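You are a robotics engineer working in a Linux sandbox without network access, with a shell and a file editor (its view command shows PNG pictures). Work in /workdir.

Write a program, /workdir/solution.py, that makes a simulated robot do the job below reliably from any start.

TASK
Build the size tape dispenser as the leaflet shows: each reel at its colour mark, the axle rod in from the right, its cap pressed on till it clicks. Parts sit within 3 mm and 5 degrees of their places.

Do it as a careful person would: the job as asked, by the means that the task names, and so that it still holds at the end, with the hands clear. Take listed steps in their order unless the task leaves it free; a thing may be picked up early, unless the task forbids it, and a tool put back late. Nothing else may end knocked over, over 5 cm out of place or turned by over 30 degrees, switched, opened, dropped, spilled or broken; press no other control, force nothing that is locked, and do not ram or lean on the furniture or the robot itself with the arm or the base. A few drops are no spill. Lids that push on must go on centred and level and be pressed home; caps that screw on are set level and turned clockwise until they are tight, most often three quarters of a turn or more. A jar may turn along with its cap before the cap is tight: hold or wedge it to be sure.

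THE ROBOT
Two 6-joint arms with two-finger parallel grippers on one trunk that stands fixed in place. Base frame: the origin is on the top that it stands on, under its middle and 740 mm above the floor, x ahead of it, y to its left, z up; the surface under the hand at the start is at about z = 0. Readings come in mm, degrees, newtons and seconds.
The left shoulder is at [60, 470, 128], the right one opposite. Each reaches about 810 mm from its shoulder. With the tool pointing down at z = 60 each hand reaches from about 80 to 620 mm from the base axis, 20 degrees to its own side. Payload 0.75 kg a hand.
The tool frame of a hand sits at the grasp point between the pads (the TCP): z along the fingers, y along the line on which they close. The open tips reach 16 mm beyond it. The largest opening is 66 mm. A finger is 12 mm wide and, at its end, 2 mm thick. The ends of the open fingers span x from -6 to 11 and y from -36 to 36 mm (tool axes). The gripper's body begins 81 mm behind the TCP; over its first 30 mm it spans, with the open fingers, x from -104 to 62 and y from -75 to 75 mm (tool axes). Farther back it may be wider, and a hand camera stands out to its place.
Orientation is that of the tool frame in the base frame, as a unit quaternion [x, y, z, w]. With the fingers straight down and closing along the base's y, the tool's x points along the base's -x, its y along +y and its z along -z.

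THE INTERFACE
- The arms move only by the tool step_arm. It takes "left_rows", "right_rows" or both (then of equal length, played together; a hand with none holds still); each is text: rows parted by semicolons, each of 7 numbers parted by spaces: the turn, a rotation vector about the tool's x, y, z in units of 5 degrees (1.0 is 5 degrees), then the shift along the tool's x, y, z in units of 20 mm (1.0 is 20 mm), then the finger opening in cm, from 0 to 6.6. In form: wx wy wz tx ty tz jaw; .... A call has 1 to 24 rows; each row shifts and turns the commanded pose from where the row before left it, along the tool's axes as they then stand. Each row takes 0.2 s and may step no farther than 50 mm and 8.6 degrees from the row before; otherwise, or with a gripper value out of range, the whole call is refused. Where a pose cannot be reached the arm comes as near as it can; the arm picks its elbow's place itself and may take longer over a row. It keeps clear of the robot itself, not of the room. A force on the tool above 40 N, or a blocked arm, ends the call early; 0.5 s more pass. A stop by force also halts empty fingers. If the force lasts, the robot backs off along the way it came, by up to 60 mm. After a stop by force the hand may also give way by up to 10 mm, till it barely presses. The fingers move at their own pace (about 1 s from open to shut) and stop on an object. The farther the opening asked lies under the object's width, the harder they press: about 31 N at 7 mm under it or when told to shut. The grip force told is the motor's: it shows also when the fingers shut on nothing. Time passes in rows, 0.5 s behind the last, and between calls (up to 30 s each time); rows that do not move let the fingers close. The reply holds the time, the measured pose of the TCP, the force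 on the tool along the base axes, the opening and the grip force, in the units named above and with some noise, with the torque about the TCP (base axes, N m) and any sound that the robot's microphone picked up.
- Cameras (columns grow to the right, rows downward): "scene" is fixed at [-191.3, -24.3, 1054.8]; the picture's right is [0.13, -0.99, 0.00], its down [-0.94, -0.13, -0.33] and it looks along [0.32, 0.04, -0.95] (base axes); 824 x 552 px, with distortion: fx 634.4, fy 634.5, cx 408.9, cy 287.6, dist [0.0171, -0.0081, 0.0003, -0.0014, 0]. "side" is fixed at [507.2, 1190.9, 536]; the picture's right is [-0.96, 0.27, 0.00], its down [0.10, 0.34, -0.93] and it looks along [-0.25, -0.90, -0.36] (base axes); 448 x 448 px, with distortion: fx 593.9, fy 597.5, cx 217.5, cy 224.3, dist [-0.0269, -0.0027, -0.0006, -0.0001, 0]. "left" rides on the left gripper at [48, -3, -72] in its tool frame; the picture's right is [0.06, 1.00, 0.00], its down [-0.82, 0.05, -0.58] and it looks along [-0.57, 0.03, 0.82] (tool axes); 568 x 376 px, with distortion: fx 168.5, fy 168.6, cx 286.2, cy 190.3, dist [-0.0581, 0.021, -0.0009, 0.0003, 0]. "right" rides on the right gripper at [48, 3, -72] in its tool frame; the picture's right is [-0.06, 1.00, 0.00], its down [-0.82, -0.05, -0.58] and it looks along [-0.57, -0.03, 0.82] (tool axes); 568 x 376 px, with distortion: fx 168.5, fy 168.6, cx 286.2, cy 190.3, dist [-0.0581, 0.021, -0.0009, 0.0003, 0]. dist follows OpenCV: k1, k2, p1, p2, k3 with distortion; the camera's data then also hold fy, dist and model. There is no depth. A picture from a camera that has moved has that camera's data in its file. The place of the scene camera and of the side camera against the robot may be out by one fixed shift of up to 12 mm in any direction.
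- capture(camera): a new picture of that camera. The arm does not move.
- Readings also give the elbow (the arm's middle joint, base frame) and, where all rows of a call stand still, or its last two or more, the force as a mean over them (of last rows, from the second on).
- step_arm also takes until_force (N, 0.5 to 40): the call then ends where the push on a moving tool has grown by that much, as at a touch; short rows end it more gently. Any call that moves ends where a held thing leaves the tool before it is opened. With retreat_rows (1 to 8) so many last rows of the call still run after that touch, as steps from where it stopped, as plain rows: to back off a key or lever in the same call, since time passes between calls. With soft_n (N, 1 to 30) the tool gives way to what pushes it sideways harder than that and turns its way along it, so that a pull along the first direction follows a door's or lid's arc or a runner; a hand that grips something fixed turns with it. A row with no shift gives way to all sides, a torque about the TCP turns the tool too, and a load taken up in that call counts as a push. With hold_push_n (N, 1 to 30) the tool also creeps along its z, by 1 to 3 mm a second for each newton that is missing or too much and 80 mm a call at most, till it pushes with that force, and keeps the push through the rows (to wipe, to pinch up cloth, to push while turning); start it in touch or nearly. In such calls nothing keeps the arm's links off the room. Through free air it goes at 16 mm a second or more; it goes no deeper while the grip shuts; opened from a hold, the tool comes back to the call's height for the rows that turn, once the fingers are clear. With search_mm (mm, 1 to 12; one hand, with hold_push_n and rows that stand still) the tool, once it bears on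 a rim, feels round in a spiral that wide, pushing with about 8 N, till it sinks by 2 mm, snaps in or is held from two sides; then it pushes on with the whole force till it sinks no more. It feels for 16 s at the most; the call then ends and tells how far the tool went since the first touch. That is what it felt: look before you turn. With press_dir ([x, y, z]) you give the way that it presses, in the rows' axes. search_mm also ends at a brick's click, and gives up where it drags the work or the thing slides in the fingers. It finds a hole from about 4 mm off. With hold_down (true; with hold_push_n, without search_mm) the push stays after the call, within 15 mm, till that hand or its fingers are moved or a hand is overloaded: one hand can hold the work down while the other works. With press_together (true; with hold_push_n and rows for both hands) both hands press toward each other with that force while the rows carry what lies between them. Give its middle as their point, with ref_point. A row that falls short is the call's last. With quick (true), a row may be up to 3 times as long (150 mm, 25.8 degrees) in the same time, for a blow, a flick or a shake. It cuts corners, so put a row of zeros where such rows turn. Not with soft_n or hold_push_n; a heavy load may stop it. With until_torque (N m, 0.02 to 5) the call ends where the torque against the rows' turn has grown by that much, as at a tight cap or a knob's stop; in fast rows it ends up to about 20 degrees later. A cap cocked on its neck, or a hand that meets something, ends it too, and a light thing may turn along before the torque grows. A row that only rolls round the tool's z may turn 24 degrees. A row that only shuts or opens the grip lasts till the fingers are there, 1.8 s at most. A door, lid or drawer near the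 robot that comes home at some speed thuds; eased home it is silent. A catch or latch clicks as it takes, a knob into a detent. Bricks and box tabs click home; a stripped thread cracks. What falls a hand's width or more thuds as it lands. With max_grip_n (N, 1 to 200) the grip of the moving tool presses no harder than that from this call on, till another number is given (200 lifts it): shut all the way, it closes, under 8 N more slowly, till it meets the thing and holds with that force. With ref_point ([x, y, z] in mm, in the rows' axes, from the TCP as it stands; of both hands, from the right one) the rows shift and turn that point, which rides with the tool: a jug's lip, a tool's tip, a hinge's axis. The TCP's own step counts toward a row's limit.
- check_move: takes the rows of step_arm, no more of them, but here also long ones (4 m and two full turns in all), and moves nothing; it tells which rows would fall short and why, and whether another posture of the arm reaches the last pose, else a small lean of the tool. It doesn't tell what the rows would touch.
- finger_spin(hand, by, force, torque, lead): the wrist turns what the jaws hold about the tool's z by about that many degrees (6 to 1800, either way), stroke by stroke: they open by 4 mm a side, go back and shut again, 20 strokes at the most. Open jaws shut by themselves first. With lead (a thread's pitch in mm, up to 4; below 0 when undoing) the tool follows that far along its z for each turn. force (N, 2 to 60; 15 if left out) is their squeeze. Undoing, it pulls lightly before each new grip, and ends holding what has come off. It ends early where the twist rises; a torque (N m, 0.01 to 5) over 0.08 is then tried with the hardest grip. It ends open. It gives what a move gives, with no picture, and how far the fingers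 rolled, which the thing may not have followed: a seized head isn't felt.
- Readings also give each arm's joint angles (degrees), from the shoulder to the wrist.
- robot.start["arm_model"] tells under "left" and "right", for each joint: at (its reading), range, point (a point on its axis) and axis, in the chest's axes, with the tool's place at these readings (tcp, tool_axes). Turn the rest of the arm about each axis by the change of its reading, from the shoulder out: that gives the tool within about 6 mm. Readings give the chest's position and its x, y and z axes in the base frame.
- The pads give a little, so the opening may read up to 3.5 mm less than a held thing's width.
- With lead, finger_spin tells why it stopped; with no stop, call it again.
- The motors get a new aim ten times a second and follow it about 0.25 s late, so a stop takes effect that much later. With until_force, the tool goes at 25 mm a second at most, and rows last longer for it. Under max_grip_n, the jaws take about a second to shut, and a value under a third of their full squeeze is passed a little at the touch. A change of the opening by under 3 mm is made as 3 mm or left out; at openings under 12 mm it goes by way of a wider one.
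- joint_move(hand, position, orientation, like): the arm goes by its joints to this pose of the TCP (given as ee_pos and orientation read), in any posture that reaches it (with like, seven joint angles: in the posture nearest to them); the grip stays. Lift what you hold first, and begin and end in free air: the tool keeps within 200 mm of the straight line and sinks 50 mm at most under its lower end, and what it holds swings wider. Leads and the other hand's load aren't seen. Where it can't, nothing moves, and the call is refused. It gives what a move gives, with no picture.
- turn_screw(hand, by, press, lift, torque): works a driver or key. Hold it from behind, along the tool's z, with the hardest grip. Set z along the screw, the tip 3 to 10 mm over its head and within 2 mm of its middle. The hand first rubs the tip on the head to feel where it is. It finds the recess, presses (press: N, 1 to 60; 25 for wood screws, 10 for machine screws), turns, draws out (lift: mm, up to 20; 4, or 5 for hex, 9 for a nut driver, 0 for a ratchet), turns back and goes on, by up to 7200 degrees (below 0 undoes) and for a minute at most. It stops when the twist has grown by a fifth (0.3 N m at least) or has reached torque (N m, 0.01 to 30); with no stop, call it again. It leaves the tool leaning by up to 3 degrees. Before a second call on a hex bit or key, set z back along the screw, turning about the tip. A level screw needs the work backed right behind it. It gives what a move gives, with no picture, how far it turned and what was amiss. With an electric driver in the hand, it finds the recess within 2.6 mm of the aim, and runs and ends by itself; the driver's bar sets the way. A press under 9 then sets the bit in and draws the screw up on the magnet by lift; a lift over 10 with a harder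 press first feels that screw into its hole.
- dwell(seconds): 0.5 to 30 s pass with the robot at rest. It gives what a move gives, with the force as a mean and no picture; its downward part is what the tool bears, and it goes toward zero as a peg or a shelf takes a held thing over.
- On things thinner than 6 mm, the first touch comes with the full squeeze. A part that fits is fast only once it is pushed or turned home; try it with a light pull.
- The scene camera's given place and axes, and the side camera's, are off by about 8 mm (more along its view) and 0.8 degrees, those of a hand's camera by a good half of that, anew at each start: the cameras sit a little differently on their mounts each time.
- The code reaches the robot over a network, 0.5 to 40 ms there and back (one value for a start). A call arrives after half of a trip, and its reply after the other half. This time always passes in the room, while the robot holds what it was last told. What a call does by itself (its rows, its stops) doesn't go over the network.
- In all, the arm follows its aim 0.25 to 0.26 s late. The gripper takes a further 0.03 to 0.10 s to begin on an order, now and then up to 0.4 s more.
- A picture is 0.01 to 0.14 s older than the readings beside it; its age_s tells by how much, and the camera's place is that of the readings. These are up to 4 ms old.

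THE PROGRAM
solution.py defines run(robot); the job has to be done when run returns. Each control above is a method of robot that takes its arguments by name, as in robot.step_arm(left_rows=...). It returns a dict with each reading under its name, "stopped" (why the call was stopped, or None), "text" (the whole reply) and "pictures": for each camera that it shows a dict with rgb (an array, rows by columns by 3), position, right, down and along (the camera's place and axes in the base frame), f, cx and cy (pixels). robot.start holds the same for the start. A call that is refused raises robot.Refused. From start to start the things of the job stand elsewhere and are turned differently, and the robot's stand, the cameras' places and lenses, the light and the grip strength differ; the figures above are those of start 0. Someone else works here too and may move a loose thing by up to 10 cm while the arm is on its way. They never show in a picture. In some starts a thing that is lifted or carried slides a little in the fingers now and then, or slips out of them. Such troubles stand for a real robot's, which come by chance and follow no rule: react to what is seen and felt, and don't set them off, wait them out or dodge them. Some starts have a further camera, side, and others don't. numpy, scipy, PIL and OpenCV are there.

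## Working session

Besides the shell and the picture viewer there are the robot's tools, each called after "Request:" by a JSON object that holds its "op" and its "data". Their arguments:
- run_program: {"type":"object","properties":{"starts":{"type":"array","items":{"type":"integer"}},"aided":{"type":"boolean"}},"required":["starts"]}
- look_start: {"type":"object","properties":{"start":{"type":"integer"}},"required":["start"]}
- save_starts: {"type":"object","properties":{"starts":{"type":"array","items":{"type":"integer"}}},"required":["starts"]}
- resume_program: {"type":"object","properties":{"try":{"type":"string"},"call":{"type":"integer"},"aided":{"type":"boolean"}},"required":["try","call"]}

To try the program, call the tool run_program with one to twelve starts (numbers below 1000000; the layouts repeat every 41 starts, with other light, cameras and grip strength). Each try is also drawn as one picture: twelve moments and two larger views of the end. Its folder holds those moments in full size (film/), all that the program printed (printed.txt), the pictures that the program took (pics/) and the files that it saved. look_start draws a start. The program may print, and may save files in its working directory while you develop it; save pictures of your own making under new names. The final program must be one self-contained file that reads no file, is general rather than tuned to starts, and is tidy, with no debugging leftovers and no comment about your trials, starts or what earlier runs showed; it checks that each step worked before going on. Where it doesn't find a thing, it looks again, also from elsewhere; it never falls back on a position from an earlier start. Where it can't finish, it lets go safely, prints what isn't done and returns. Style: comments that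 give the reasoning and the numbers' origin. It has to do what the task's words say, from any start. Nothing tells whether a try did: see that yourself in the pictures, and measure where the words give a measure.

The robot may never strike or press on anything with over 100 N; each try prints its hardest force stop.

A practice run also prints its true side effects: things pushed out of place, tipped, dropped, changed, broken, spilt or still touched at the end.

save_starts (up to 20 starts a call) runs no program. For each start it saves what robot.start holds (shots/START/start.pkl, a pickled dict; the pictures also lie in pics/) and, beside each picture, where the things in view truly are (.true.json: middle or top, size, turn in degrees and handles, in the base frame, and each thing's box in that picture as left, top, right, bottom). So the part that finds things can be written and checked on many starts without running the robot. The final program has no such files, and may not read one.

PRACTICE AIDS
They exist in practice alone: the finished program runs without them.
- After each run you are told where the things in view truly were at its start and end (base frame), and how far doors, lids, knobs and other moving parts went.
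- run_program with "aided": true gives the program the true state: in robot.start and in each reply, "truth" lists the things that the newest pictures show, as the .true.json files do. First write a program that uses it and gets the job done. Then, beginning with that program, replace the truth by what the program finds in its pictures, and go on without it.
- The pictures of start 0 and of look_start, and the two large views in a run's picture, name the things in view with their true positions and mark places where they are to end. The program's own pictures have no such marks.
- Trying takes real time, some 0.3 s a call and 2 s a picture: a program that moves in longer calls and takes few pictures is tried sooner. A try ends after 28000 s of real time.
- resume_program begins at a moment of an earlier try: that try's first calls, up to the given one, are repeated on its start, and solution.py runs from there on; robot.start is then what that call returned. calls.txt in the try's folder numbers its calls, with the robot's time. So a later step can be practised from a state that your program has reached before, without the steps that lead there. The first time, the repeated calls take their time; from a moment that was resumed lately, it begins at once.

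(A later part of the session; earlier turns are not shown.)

View /workdir/v/a.png

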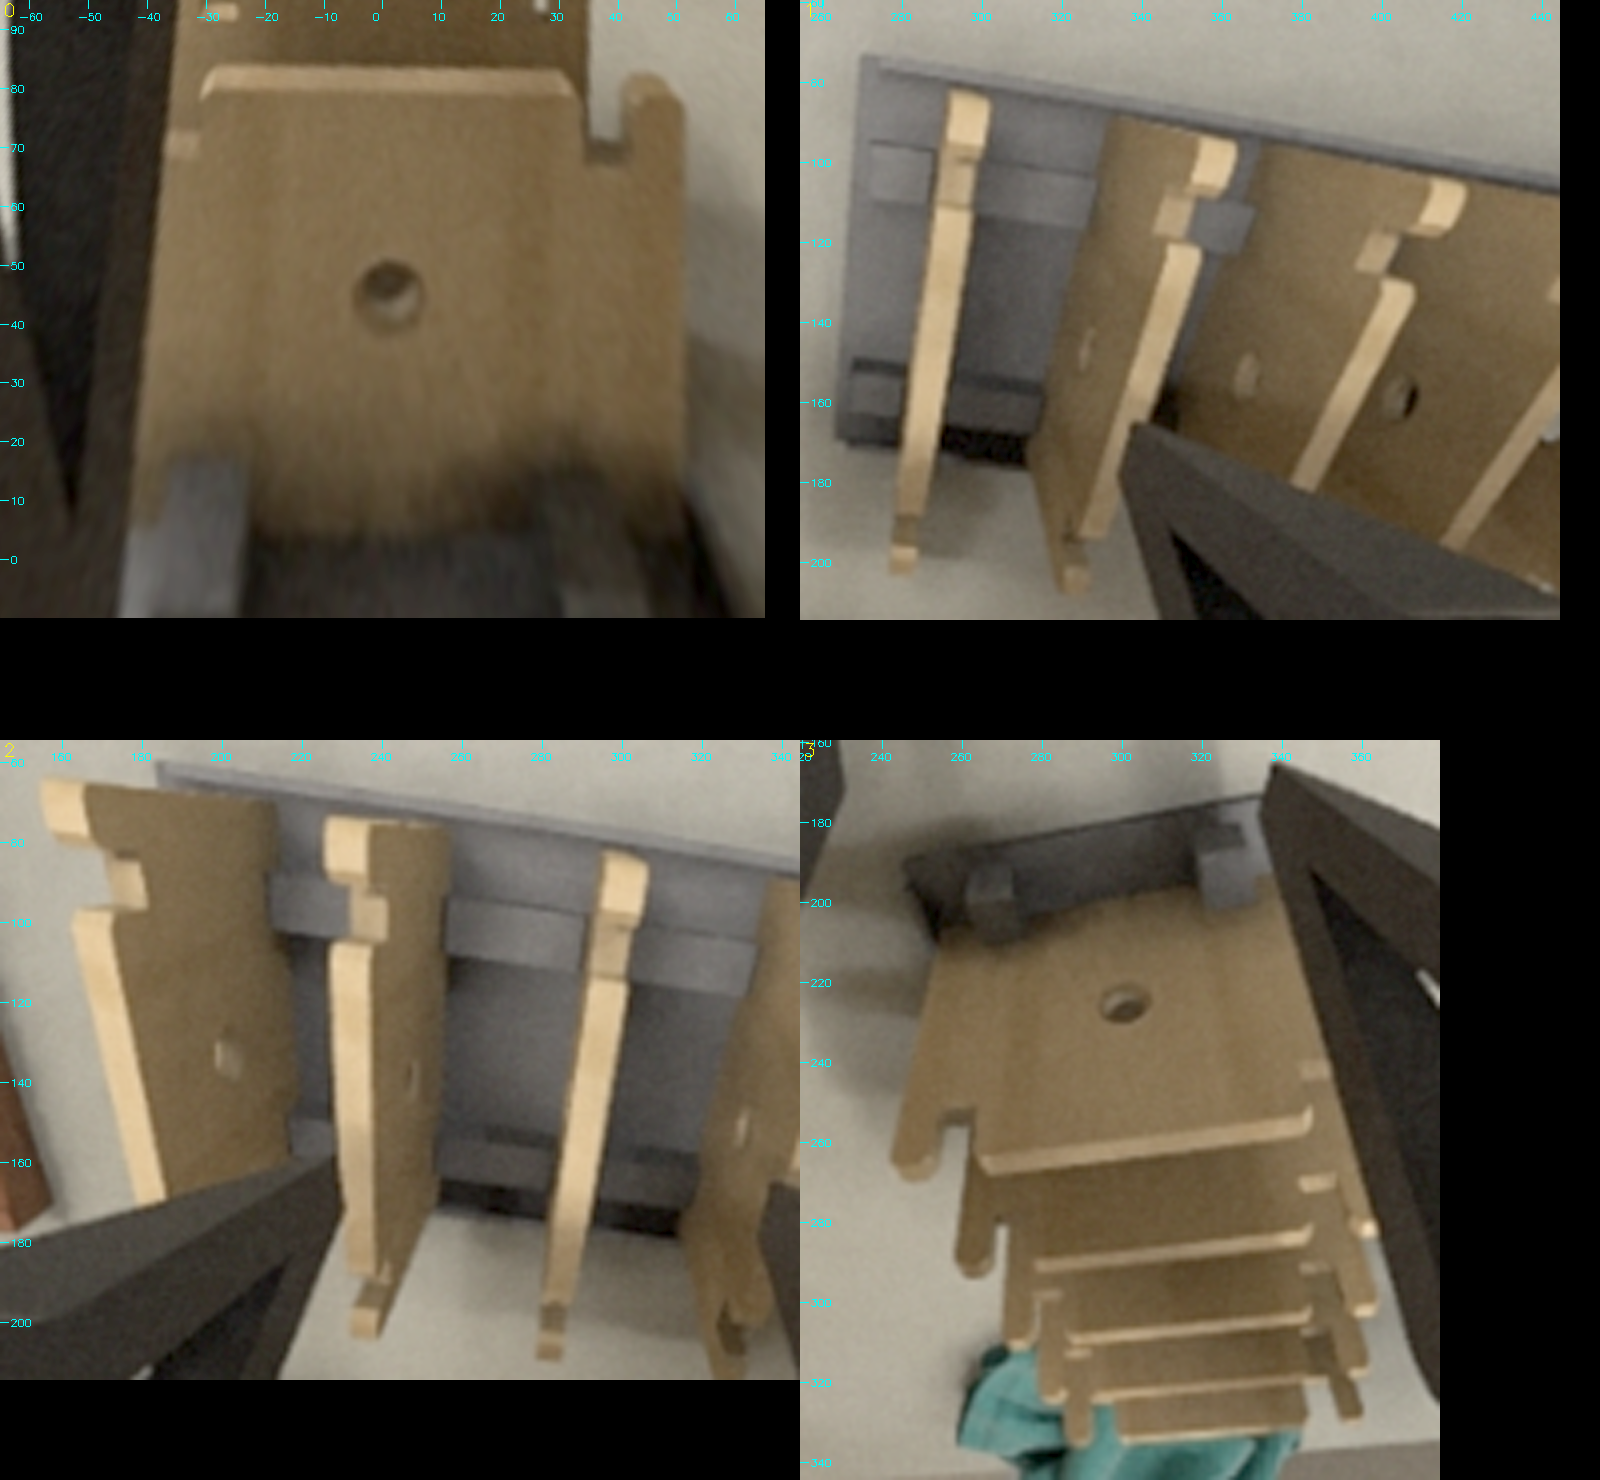

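```bash
cd /workdir; ls; ls src dev runs; cat src/10_geometry.py; cat src/20_vision.py; cat src/30_shapes.py
```

```text
dev
pics
runs
shots
solution.py
src
start0
v
dev:
arm1.py
cal0.py
camposes.pkl
common.py
core.py
fing.pkl
fing1.py
fing2.py
fing3.py
fing4.py
lib0.py
mont.py
segs0.pkl

runs:
003_start5
004_start5
005_start3
006_start38
006_start8

src:
10_geometry.py
20_vision.py
30_shapes.py
import cv2
import numpy as np
from scipy.spatial.transform import Rotation

# ---------------------------------------------------------------------------
# Poses (4 x 4, mm and degrees)
# ---------------------------------------------------------------------------

norm = np.linalg.norm
inv = np.linalg.inv


def unit(v):
    v = np.asarray(v, float)
    return v / np.maximum(norm(v, axis=-1, keepdims=True), 1e-9)


def pose(position=(0, 0, 0), axes=None):
    T = np.eye(4)
    T[:3, 3] = position
    if axes is not None:
        T[:3, :3] = axes
    return T


def shift(x=0.0, y=0.0, z=0.0):
    return pose((x, y, z))


def turn(axis, degrees):
    return pose(axes=Rotation.from_euler(axis, degrees, degrees=True).as_matrix())


def step_pose(v):
    """The pose of a shift v[:3] and a rotation vector v[3:]."""
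    return pose(v[:3], Rotation.from_rotvec(np.radians(v[3:6])).as_matrix())


def pose_step(T):
    """The inverse of step_pose."""
    return np.r_[T[:3, 3], np.degrees(Rotation.from_matrix(T[:3, :3]).as_rotvec())]


def apply(T, points):
    return np.asarray(points, float) @ T[:3, :3].T + T[:3, 3]


def yaw_of(T):
    return np.degrees(np.arctan2(T[1, 0], T[0, 0]))


def angle_between(a, b):
    return np.degrees(np.arccos(np.clip(unit(a) @ unit(b), -1, 1)))


# Fingers straight down, closing along y.
DOWN = pose(axes=np.diag([-1.0, 1.0, -1.0]))


# ---------------------------------------------------------------------------
# Pictures and the fitting of shapes to their edges
# ---------------------------------------------------------------------------

# Colours (RGB) of the materials' upward faces as the hand cameras show them.
PAINT = dict(table=(165, 165, 150), walnut=(150, 88, 58), groove=(45, 25, 15),
             ply=(210, 175, 115), rack=(75, 76, 80), board=(190, 145, 92),
             red=(200, 60, 70), yellow=(228, 182, 55), green=(65, 140, 80),
             blue=(68, 90, 165), tape=(200, 195, 180), orange=(215, 95, 28),
             brass=(175, 122, 30), steel=(150, 148, 142), black=(34, 32, 32),
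             hole=(40, 30, 20))
MATERIALS = list(PAINT)
# Brightness, red against green and yellow against blue. Brightness counts
# least, as shadows change it most.
OPPONENT = np.array([[1 / 6, 1 / 6, 1 / 6], [1.2, -1.2, 0], [0.45, 0.45, -0.9]], np.float32)
PAINT_FEATURES = np.array([PAINT[m] for m in MATERIALS], float) @ OPPONENT.T


class Picture:
    """One camera picture with its lens; T is the camera's pose (x right, y down, z along)."""

    def __init__(self, data):
        self.rgb = np.asarray(data['rgb'])
        self.height, self.width = self.rgb.shape[:2]
        self.focal = np.array([data['f'], data.get('fy', data['f'])], float)
        self.centre = np.array([data['cx'], data['cy']], float)
        self.dist = np.array(data.get('dist', np.zeros(5)), float)
        axes = np.c_[data['right'], data['down'], data['along']]
        self.T = pose(data['position'], Rotation.from_matrix(axes).as_matrix())
        self.features = cv2.GaussianBlur(self.rgb.astype(np.float32) @ OPPONENT.T, (0, 0), 0.6)
        self.blind = np.zeros((self.height, self.width), bool)

    def _distort(self, xy):
        k1, k2, p1, p2, k3 = self.dist
        x, y = xy[..., 0], xy[..., 1]
        r2 = np.minimum(x * x + y * y, 6.0)     # the polynomial holds inside the picture only
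        gain = 1 + r2 * (k1 + r2 * (k2 + r2 * k3))
        return np.stack([x * gain + 2 * p1 * x * y + p2 * (r2 + 2 * x * x),
                         y * gain + p1 * (r2 + 2 * y * y) + 2 * p2 * x * y], -1)

    def pixels(self, local):
        """Pixels of points given in the camera's own axes."""
        xy = local[..., :2] / np.maximum(local[..., 2:], 1.0)
        return self._distort(xy) * self.focal + self.centre

    def project(self, points):
        return self.pixels(apply(inv(self.T), points))

    def rays(self, uv):
        """Unit directions of the rays through pixels, in the room's axes."""
        want = (np.asarray(uv, float) - self.centre) / self.focal
        xy = want.copy()
        for _ in range(12):
            xy += 0.8 * (want - self._distort(xy))
        return unit(np.concatenate([xy, np.ones_like(xy[..., :1])], -1)) @ self.T[:3, :3].T

    def on_level(self, uv, z):
        """Where the rays through pixels meet the level plane at height z."""
        d = self.rays(uv)
        return self.T[:3, 3] + d * (z - self.T[2, 3]) / np.minimum(d[..., 2:], -1e-6)

    def sample(self, uv, image=None):
        """Values between the pixels; uv is rows x columns x 2."""
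        uv = uv.astype(np.float32)
        return cv2.remap(self.features if image is None else image, uv[..., 0], uv[..., 1],
                         cv2.INTER_LINEAR, borderMode=cv2.BORDER_REPLICATE)

    def shows(self, uv, margin=3):
        """Which pixels lie inside the picture and not behind the hand's own fingers."""
        u, v = uv[..., 0], uv[..., 1]
        inside = (u > margin) & (u < self.width - 1 - margin) & (v > margin) & (v < self.height - 1 - margin)
        return inside & ~self.blind[np.where(inside, v, 0).astype(int), np.where(inside, u, 0).astype(int)]


class Shape:
    """A rigid shape of boxes and cylinders, with sample points along their edges."""

    def __init__(self):
        self.boxes, self.rounds = [], []
        self.points, self.tangents = np.zeros((0, 3)), np.zeros((0, 3))

    def line(self, a, b, spacing=3.0):
        a, b = np.array(a, float), np.array(b, float)
        n = max(1, int(round(norm(b - a) / spacing)))
        self.points = np.r_[self.points, a + (b - a) * ((np.arange(n) + 0.5) / n)[:, None]]
        self.tangents = np.r_[self.tangents, np.tile(unit(b - a), (n, 1))]

    def box(self, xs, ys, zs, material, spacing=3.0):
        """A box between the given bounds; without a spacing it only hides what is behind it."""
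        self.boxes.append((np.array([xs, ys, zs], float).T, MATERIALS.index(material)))
        if spacing:
            for i in (0, 1):
                for j in (0, 1):
                    self.line((xs[0], ys[i], zs[j]), (xs[1], ys[i], zs[j]), spacing)
                    self.line((xs[i], ys[0], zs[j]), (xs[i], ys[1], zs[j]), spacing)
                    self.line((xs[i], ys[j], zs[0]), (xs[i], ys[j], zs[1]), spacing)
        return self

    def round(self, radius, ys, material, x=0.0, z=0.0, spacing=2.0):
        """A cylinder along y through (x, z)."""
        self.rounds.append((radius, np.array(ys, float), np.array([x, 0, z], float),
                            MATERIALS.index(material), spacing))
        if spacing:
            a = np.linspace(0, 2 * np.pi, max(12, int(2 * np.pi * radius / spacing)), endpoint=False)
            for y in ys if abs(ys[1] - ys[0]) > 0.2 else ys[:1]:
                self.points = np.r_[self.points, np.c_[x + radius * np.cos(a), 0 * a + y, z + radius * np.sin(a)]]
                self.tangents = np.r_[self.tangents, np.c_[-np.sin(a), 0 * a, np.cos(a)]]
        return self

    def edges(self, eye):
        """The edge samples, with the cylinders' outlines as seen from eye."""
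        points, tangents = [self.points], [self.tangents]
        for radius, ys, middle, _, spacing in self.rounds:
            n = int((ys[1] - ys[0]) / spacing) if spacing else 0
            to_eye = (eye - middle)[[0, 2]]
            if n == 0 or norm(to_eye) < 1.05 * radius:
                continue
            y = ys[0] + (ys[1] - ys[0]) * (np.arange(n) + 0.5) / n
            for side in (-1, 1):
                a = np.arctan2(to_eye[1], to_eye[0]) + side * np.arccos(radius / norm(to_eye))
                points.append(middle + np.c_[0 * y + radius * np.cos(a), y, 0 * y + radius * np.sin(a)])
                tangents.append(np.tile([0.0, 1.0, 0.0], (n, 1)))
        return np.concatenate(points), np.concatenate(tangents)

    def cast(self, eye, rays):
        """Distance, material and surface normal of the first hit of each ray."""
        rays = np.where(np.abs(rays) < 1e-9, 1e-9, rays)
        depth, paint, normal = np.full(len(rays), np.inf), np.zeros(len(rays), int), np.zeros((len(rays), 3))
        for bounds, material in self.boxes:
            t = (bounds[:, None, :] - eye) / rays
            enter = t.min(0)
            near = enter.max(1)
            hit = np.flatnonzero((near < t.max(0).min(1)) & (near > 0) & (near < depth))
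            axis = enter[hit].argmax(1)
            depth[hit], paint[hit], normal[hit] = near[hit], material, 0
            normal[hit, axis] = -np.sign(rays[hit, axis])
        for radius, ys, middle, material, _ in self.rounds:
            o, d = (eye - middle)[[0, 2]], rays[:, [0, 2]]
            a, b = (d * d).sum(1), d @ o
            square = b * b - a * (o @ o - radius ** 2)
            root = np.sqrt(np.maximum(square, 0))
            t = (ys[:, None] - eye[1]) / rays[:, 1]
            side, end = (-b - root) / a, t.min(0)
            near = np.maximum(side, end)
            hit = np.flatnonzero((square > 0) & (near < np.minimum((-b + root) / a, t.max(0)))
                                 & (near > 0) & (near < depth))
            depth[hit], paint[hit] = near[hit], material
            outward = (eye - middle + rays[hit] * near[hit, None]) * [1, 0, 1] / radius
            normal[hit] = np.where((side > end)[hit, None], outward, -np.sign(rays[hit]) * [0, 1, 0])
        return depth, paint, normal


class Body:
    """A shape at a pose, for one fit.

    sigma: how far it may be off, along and about its own axes (0: not at all).
    on: a body that it sits in and moves with. held: it moves with the camera.
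    used: False if it only hides other things.
    """

    def __init__(self, shape, T, sigma=(0,) * 6, on=None, held=False, used=True):
        self.shape, self.T, self.sigma = shape, T.copy(), np.array(sigma, float)
        self.on, self.held, self.used = on, held, used
        self.seen, self.match, self.spread = 0, 0.0, self.sigma


def look_through(pic, bodies, uv, ground):
    """Distance and expected colour of what the pixels uv show."""
    eye, rays = pic.T[:3, 3], pic.rays(uv)
    depth = np.full(len(uv), 1e4)
    paint, normal = np.full(len(uv), MATERIALS.index(ground)), np.tile([0.0, 0.0, 1.0], (len(uv), 1))
    for body in bodies:
        d, m, n = body.shape.cast(apply(inv(body.T), eye), rays @ body.T[:3, :3])
        hit = d < depth
        depth[hit], paint[hit], normal[hit] = d[hit], m[hit], n[hit] @ body.T[:3, :3].T
    # The light comes from above: upright faces show about half as bright.
    shade = 0.55 + 0.45 * np.clip(normal[:, 2], -0.3, 1)
    return depth, PAINT_FEATURES[paint] * shade[:, None]


def visible_edges(pic, bodies, ground):
    """The edge samples in view: owner, point, pixel normal and expected colour step."""
    eye = pic.T[:3, 3]
    owner, points, tangents = [], [], []
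    for i, body in enumerate(bodies):
        if body.used:
            p, t = body.shape.edges(apply(inv(body.T), eye))
            owner.append(np.full(len(p), i))
            points.append(apply(body.T, p))
            tangents.append(t @ body.T[:3, :3].T)
    owner, points, tangents = map(np.concatenate, (owner, points, tangents))
    uv = pic.project(points)
    along = pic.project(points + tangents) - uv
    keep = pic.shows(uv) & ((points - eye) @ pic.T[:3, 2] > 15)
    # An edge seen end on says little; of samples that crowd in one place, one is enough.
    keep &= norm(np.cross(tangents, unit(points - eye)), axis=1) > 0.2
    owner, points, uv, along = owner[keep], points[keep], uv[keep], unit(along[keep])
    across = np.c_[-along[:, 1], along[:, 0]]
    across *= np.where(across @ [0.8, 0.6] < 0, -1, 1)[:, None]
    offsets = np.array([-0.15, 0.15, -1.3, 1.3])
    depth, colour = look_through(pic, bodies, (uv + offsets[:, None, None] * across).reshape(-1, 2), ground)
    depth, colour = depth.reshape(4, -1), colour.reshape(4, -1, 3)
    step, wide_step = colour[1] - colour[0], colour[3] - colour[2]
    size = norm(step, axis=1)
    keep = (depth[:2].min(0) > norm(points - eye, axis=1) - 3.5) & (size > 12)
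    # Where a second edge runs within the blur, the two cannot be told apart.
    keep &= norm(wide_step - step, axis=1) < 0.6 * size
    cell = np.c_[np.floor(uv / 2), np.round(across * 1.2)][keep]
    index = np.flatnonzero(keep)[np.unique(cell, axis=0, return_index=True)[1]]
    return owner[index], points[index], across[index], step[index]


def edge_strength(pic, uv, across, step, reach):
    """How well the picture shows the expected colour step, every half pixel across each edge."""
    offsets = np.arange(-reach - 1.5, reach + 1.6, 0.5)
    line = uv[:, None] + offsets[None, :, None] * across[:, None]
    along = np.c_[across[:, 1], -across[:, 0]][:, None]
    profile = (pic.sample(line - along) + pic.sample(line) + pic.sample(line + along)) / 3
    change = profile[:, 4:] - profile[:, :-4]
    # Steps count in proportion to the brightness about them, so shadows do no harm.
    light = 95 / (15 + profile[..., 0].max(1))
    strength = np.einsum('nkc,nc->nk', change, unit(step)) * (light / np.sqrt(45 * norm(step, axis=1)))[:, None]
    return offsets[2:-2], np.where(pic.shows(line[:, 2:-2], 1), strength, 0)


def nearest_edges(pic, uv, across, step, reach):
    """For each sample the offset (pixels) of the likeliest edge and its weight (0: none)."""
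    offsets, strength = edge_strength(pic, uv, across, step, reach)
    middle = strength[:, 1:-1]
    peak = (middle >= strength[:, :-2]) & (middle > strength[:, 2:]) & (middle > 0.1)
    merit = np.where(peak, np.sqrt(np.clip(middle, 0, 0.8)) * np.exp(-0.5 * (offsets[1:-1] / reach) ** 2), 0)
    k, n = merit.argmax(1) + 1, np.arange(len(uv))
    a, b, c = strength[n, k - 1], strength[n, k], strength[n, k + 1]
    offset = offsets[k] + 0.25 * (a - c) / np.minimum(a - 2 * b + c, -1e-6) * (merit.max(1) > 0)
    return offset, np.where(merit.max(1) > 0, np.clip(b / 0.4, 0, 1), 0)


def twist(points, T):
    """How points move (n x 3 x 6) with small steps (mm, degrees) along and about the axes of T."""
    axes = T[:3, :3].T
    turning = np.radians(np.cross(axes[None], (points - T[:3, 3])[:, None]))
    return np.concatenate([np.broadcast_to(axes, turning.shape), turning], 1).transpose(0, 2, 1)


def fit(pic, bodies, camera_sigma=(0,) * 6, pivot=None, reaches=(6, 4, 2.5, 1.5), ground='table'):
    """Moves the camera and the bodies till their edges lie on those of the picture.

    The camera may be off by camera_sigma along and about the axes of the pose pivot.
    Each pass looks for edges within its reach (pixels). Afterwards each body tells how
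    many of its samples were in view (seen), what share was found (match) and how sure
    its pose is (spread).
    """
    pivot = (pic.T if pivot is None else pivot).copy()
    sigma = np.concatenate([camera_sigma] + [b.sigma for b in bodies]).astype(float)
    free = sigma > 0
    total = np.zeros(len(sigma))
    for body in bodies:
        body.seen, body.match = 0, 0.0
    for reach in reaches:
        owner, points, across, step = visible_edges(pic, bodies, ground)
        if len(owner) < 6:
            return
        uv = pic.project(points)
        offset, weight = nearest_edges(pic, uv, across, step, reach)
        slope = np.stack([((pic.project(points + 0.1 * e) - uv) * across).sum(1) * 10 for e in np.eye(3)], 1)
        J = np.zeros((len(uv), len(sigma)))
        for i, body in enumerate(bodies):
            mine = owner == i
            if not body.held:
                J[mine, :6] = -np.einsum('nc,ncd->nd', slope[mine], twist(points[mine], pivot))
            for moved in filter(None, (body, body.on)):
                k = 6 + 6 * bodies.index(moved)
                J[mine, k:k + 6] = np.einsum('nc,ncd->nd', slope[mine], twist(points[mine], moved.T))
        J, x = J[:, free], np.zeros(free.sum())
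        # Neighbouring samples err alike, so each counts as if it were 1.2 pixels unsure.
        for width in reach * np.array([1.0, 0.6, 0.4, 0.3, 0.3, 0.3]):
            w = weight / (1 + ((offset - J @ x) / max(width, 0.5)) ** 2) ** 2 / 1.2 ** 2
            H = (J.T * w) @ J + np.diag(sigma[free] ** -2.0)
            x = np.linalg.solve(H, (J.T * w) @ offset - total[free] / sigma[free] ** 2)
        change, spread = np.zeros(len(sigma)), np.zeros(len(sigma))
        change[free], spread[free] = x, np.sqrt(np.diag(inv(H)))
        total += change
        moves = [T @ step_pose(change[6 * i:6 * i + 6]) @ inv(T) for i, T in enumerate([pivot] + [b.T for b in bodies])]
        pivot, pic.T = moves[0] @ pivot, moves[0] @ pic.T
        found = (weight > 0.3) & (np.abs(offset - J @ x) < 0.9)
        for i, body in enumerate(bodies):
            carrier = moves[0] if body.held else moves[1 + bodies.index(body.on)] if body.on else np.eye(4)
            body.T = carrier @ moves[1 + i] @ body.T
            body.seen = int((owner == i).sum())
            body.match = found[owner == i].sum() / max(body.seen, 1)
            body.spread = spread[6 + 6 * i:12 + 6 * i]
        pic.spread, pic.misfit = spread[:6], float(((total[free] / sigma[free]) ** 2).sum())


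def search(pic, bodies, camera_sigma=(0,) * 6, pivot=None, ground='table', tries=2500):
    """Like fit, but from far off: random trial poses of the camera and the first body,
    narrowed down on ever sharper copies of the picture. Bodies that sit in the first go along."""
    pivot = pic.T if pivot is None else pivot
    main = bodies[0]
    riders = [i for i, b in enumerate(bodies) if b is main or b.on is main]
    owner, points, across, step = visible_edges(pic, bodies, ground)
    random = np.random.default_rng(0)
    index = random.permutation(np.flatnonzero(np.isin(owner, riders)))[:260]
    if len(index) < 6:
        return fit(pic, bodies, camera_sigma, pivot, ground=ground)
    points, across, step = points[index], across[index], step[index]
    sigma = np.r_[np.array(camera_sigma, float) * (not main.held), main.sigma]

    def moves(trials, T):
        M = np.tile(np.eye(4), (len(trials), 1, 1))
        M[:, :3, :3], M[:, :3, 3] = Rotation.from_rotvec(np.radians(trials[:, 3:])).as_matrix(), trials[:, :3]
        return T @ M @ inv(T)

    def project(trials):
        M = inv(moves(trials[:, :6], pivot) @ pic.T) @ moves(trials[:, 6:], main.T)
        return pic.pixels(points @ M[:, :3, :3].transpose(0, 2, 1) + M[:, None, :3, 3])

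    trials = np.r_[np.zeros((1, 12)), 1.2 * random.normal(size=(tries, 12))]
    # The blur matches the spacing of the trials, in pixels.
    scatter = np.median(norm(project(trials[1:200] * sigma) - pic.project(points), axis=2))
    for width in (0.45, 0.25, 0.14, 0.08, 0.04):
        blur = float(np.clip(0.45 * width * scatter, 0.8, 4.0))
        image = cv2.GaussianBlur(pic.features, (0, 0), blur)
        uv = project(trials * sigma)
        low, high = pic.sample(uv - 1.2 * blur * across, image), pic.sample(uv + 1.2 * blur * across, image)
        light = 95 / (15 + np.maximum(low[..., 0], high[..., 0]))
        strength = ((high - low) * unit(step)).sum(2) * light / np.sqrt(45 * norm(step, axis=1))
        score = np.where(pic.shows(uv, 1), np.clip(strength, -0.2, 0.6), 0.05).mean(1) - 0.001 * (trials ** 2).sum(1)
        best = trials[np.argsort(-score)[:40]]
        trials = np.r_[best, np.repeat(best, 30, 0) + 0.6 * width * random.normal(size=(1200, 12))]
    found = best[:1] * sigma
    camera_move, body_move = moves(found[:, :6], pivot)[0], moves(found[:, 6:], main.T)[0]
    pic.T = camera_move @ pic.T
    for i, body in enumerate(bodies):
        body.T = (body_move if i in riders else np.eye(4)) @ body.T
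        if body.held:
            body.T = camera_move @ body.T
    return fit(pic, bodies, camera_sigma, camera_move @ pivot, (4, 3, 2, 1.5), ground)


# ---------------------------------------------------------------------------
# The parts, as measured in close pictures. In each part's own axes y runs along
# the dispenser (to the left), x away from the colour marks and z up.
# ---------------------------------------------------------------------------

COLOURS = ('red', 'yellow', 'green', 'blue')


def make_base(H=21.0, C=1.5, F=8.0, W=3.4, X0=-46.5, X1=54.5, L0=-63.0, L1=-49.5, LW=16.5, RX=21.0, RW=3.5, RL=15.0):
    s = Shape()
    s.box((-64, 64), (-110, 110), (0, F - 0.1), 'walnut')
    s.box((X0, X1), (-100, 100), (F - 0.1, F), 'groove', None)
    s.box((-64, X0 - C), (-110, 110), (F, H), 'walnut').box((X1 + C, 64), (-110, 110), (F, H), 'walnut')
    s.box((X0 - C, X0), (-110, 110), (F, H - C), 'walnut', None).box((X1, X1 + C), (-110, 110), (F, H - C), 'walnut', None)
    ys = np.r_[-110, (np.arange(-84, 85, 42)[:, None] + [-W, W]).ravel(), 110].reshape(-1, 2)
    for y0, y1 in ys:
        s.box((X0, X1), (y0, y1), (F, H - C), 'walnut', None)
        s.box((X0 - C, X1 + C), (y0 + C * (y0 > -110), y1 - C * (y1 < 110)), (H - C, H), 'walnut', None)
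    for y in (-110, 110):
        s.line((X0, y, H), (X1, y, H))
    for y in range(-84, 85, 42):
        s.box((X0, X1), (y - W, y + W), (F, H - C), 'groove')
    for colour, y in zip(COLOURS, (63, 21, -21, -63)):
        s.box((L0, L1), (y - LW, y + LW), (H, H + 0.02), colour, 2.0)
        for x in (4 - RX, 4 + RX):
            s.box((x - RW, x + RW), (y - RL, y + RL), (H, 27), 'walnut')
    return s
```

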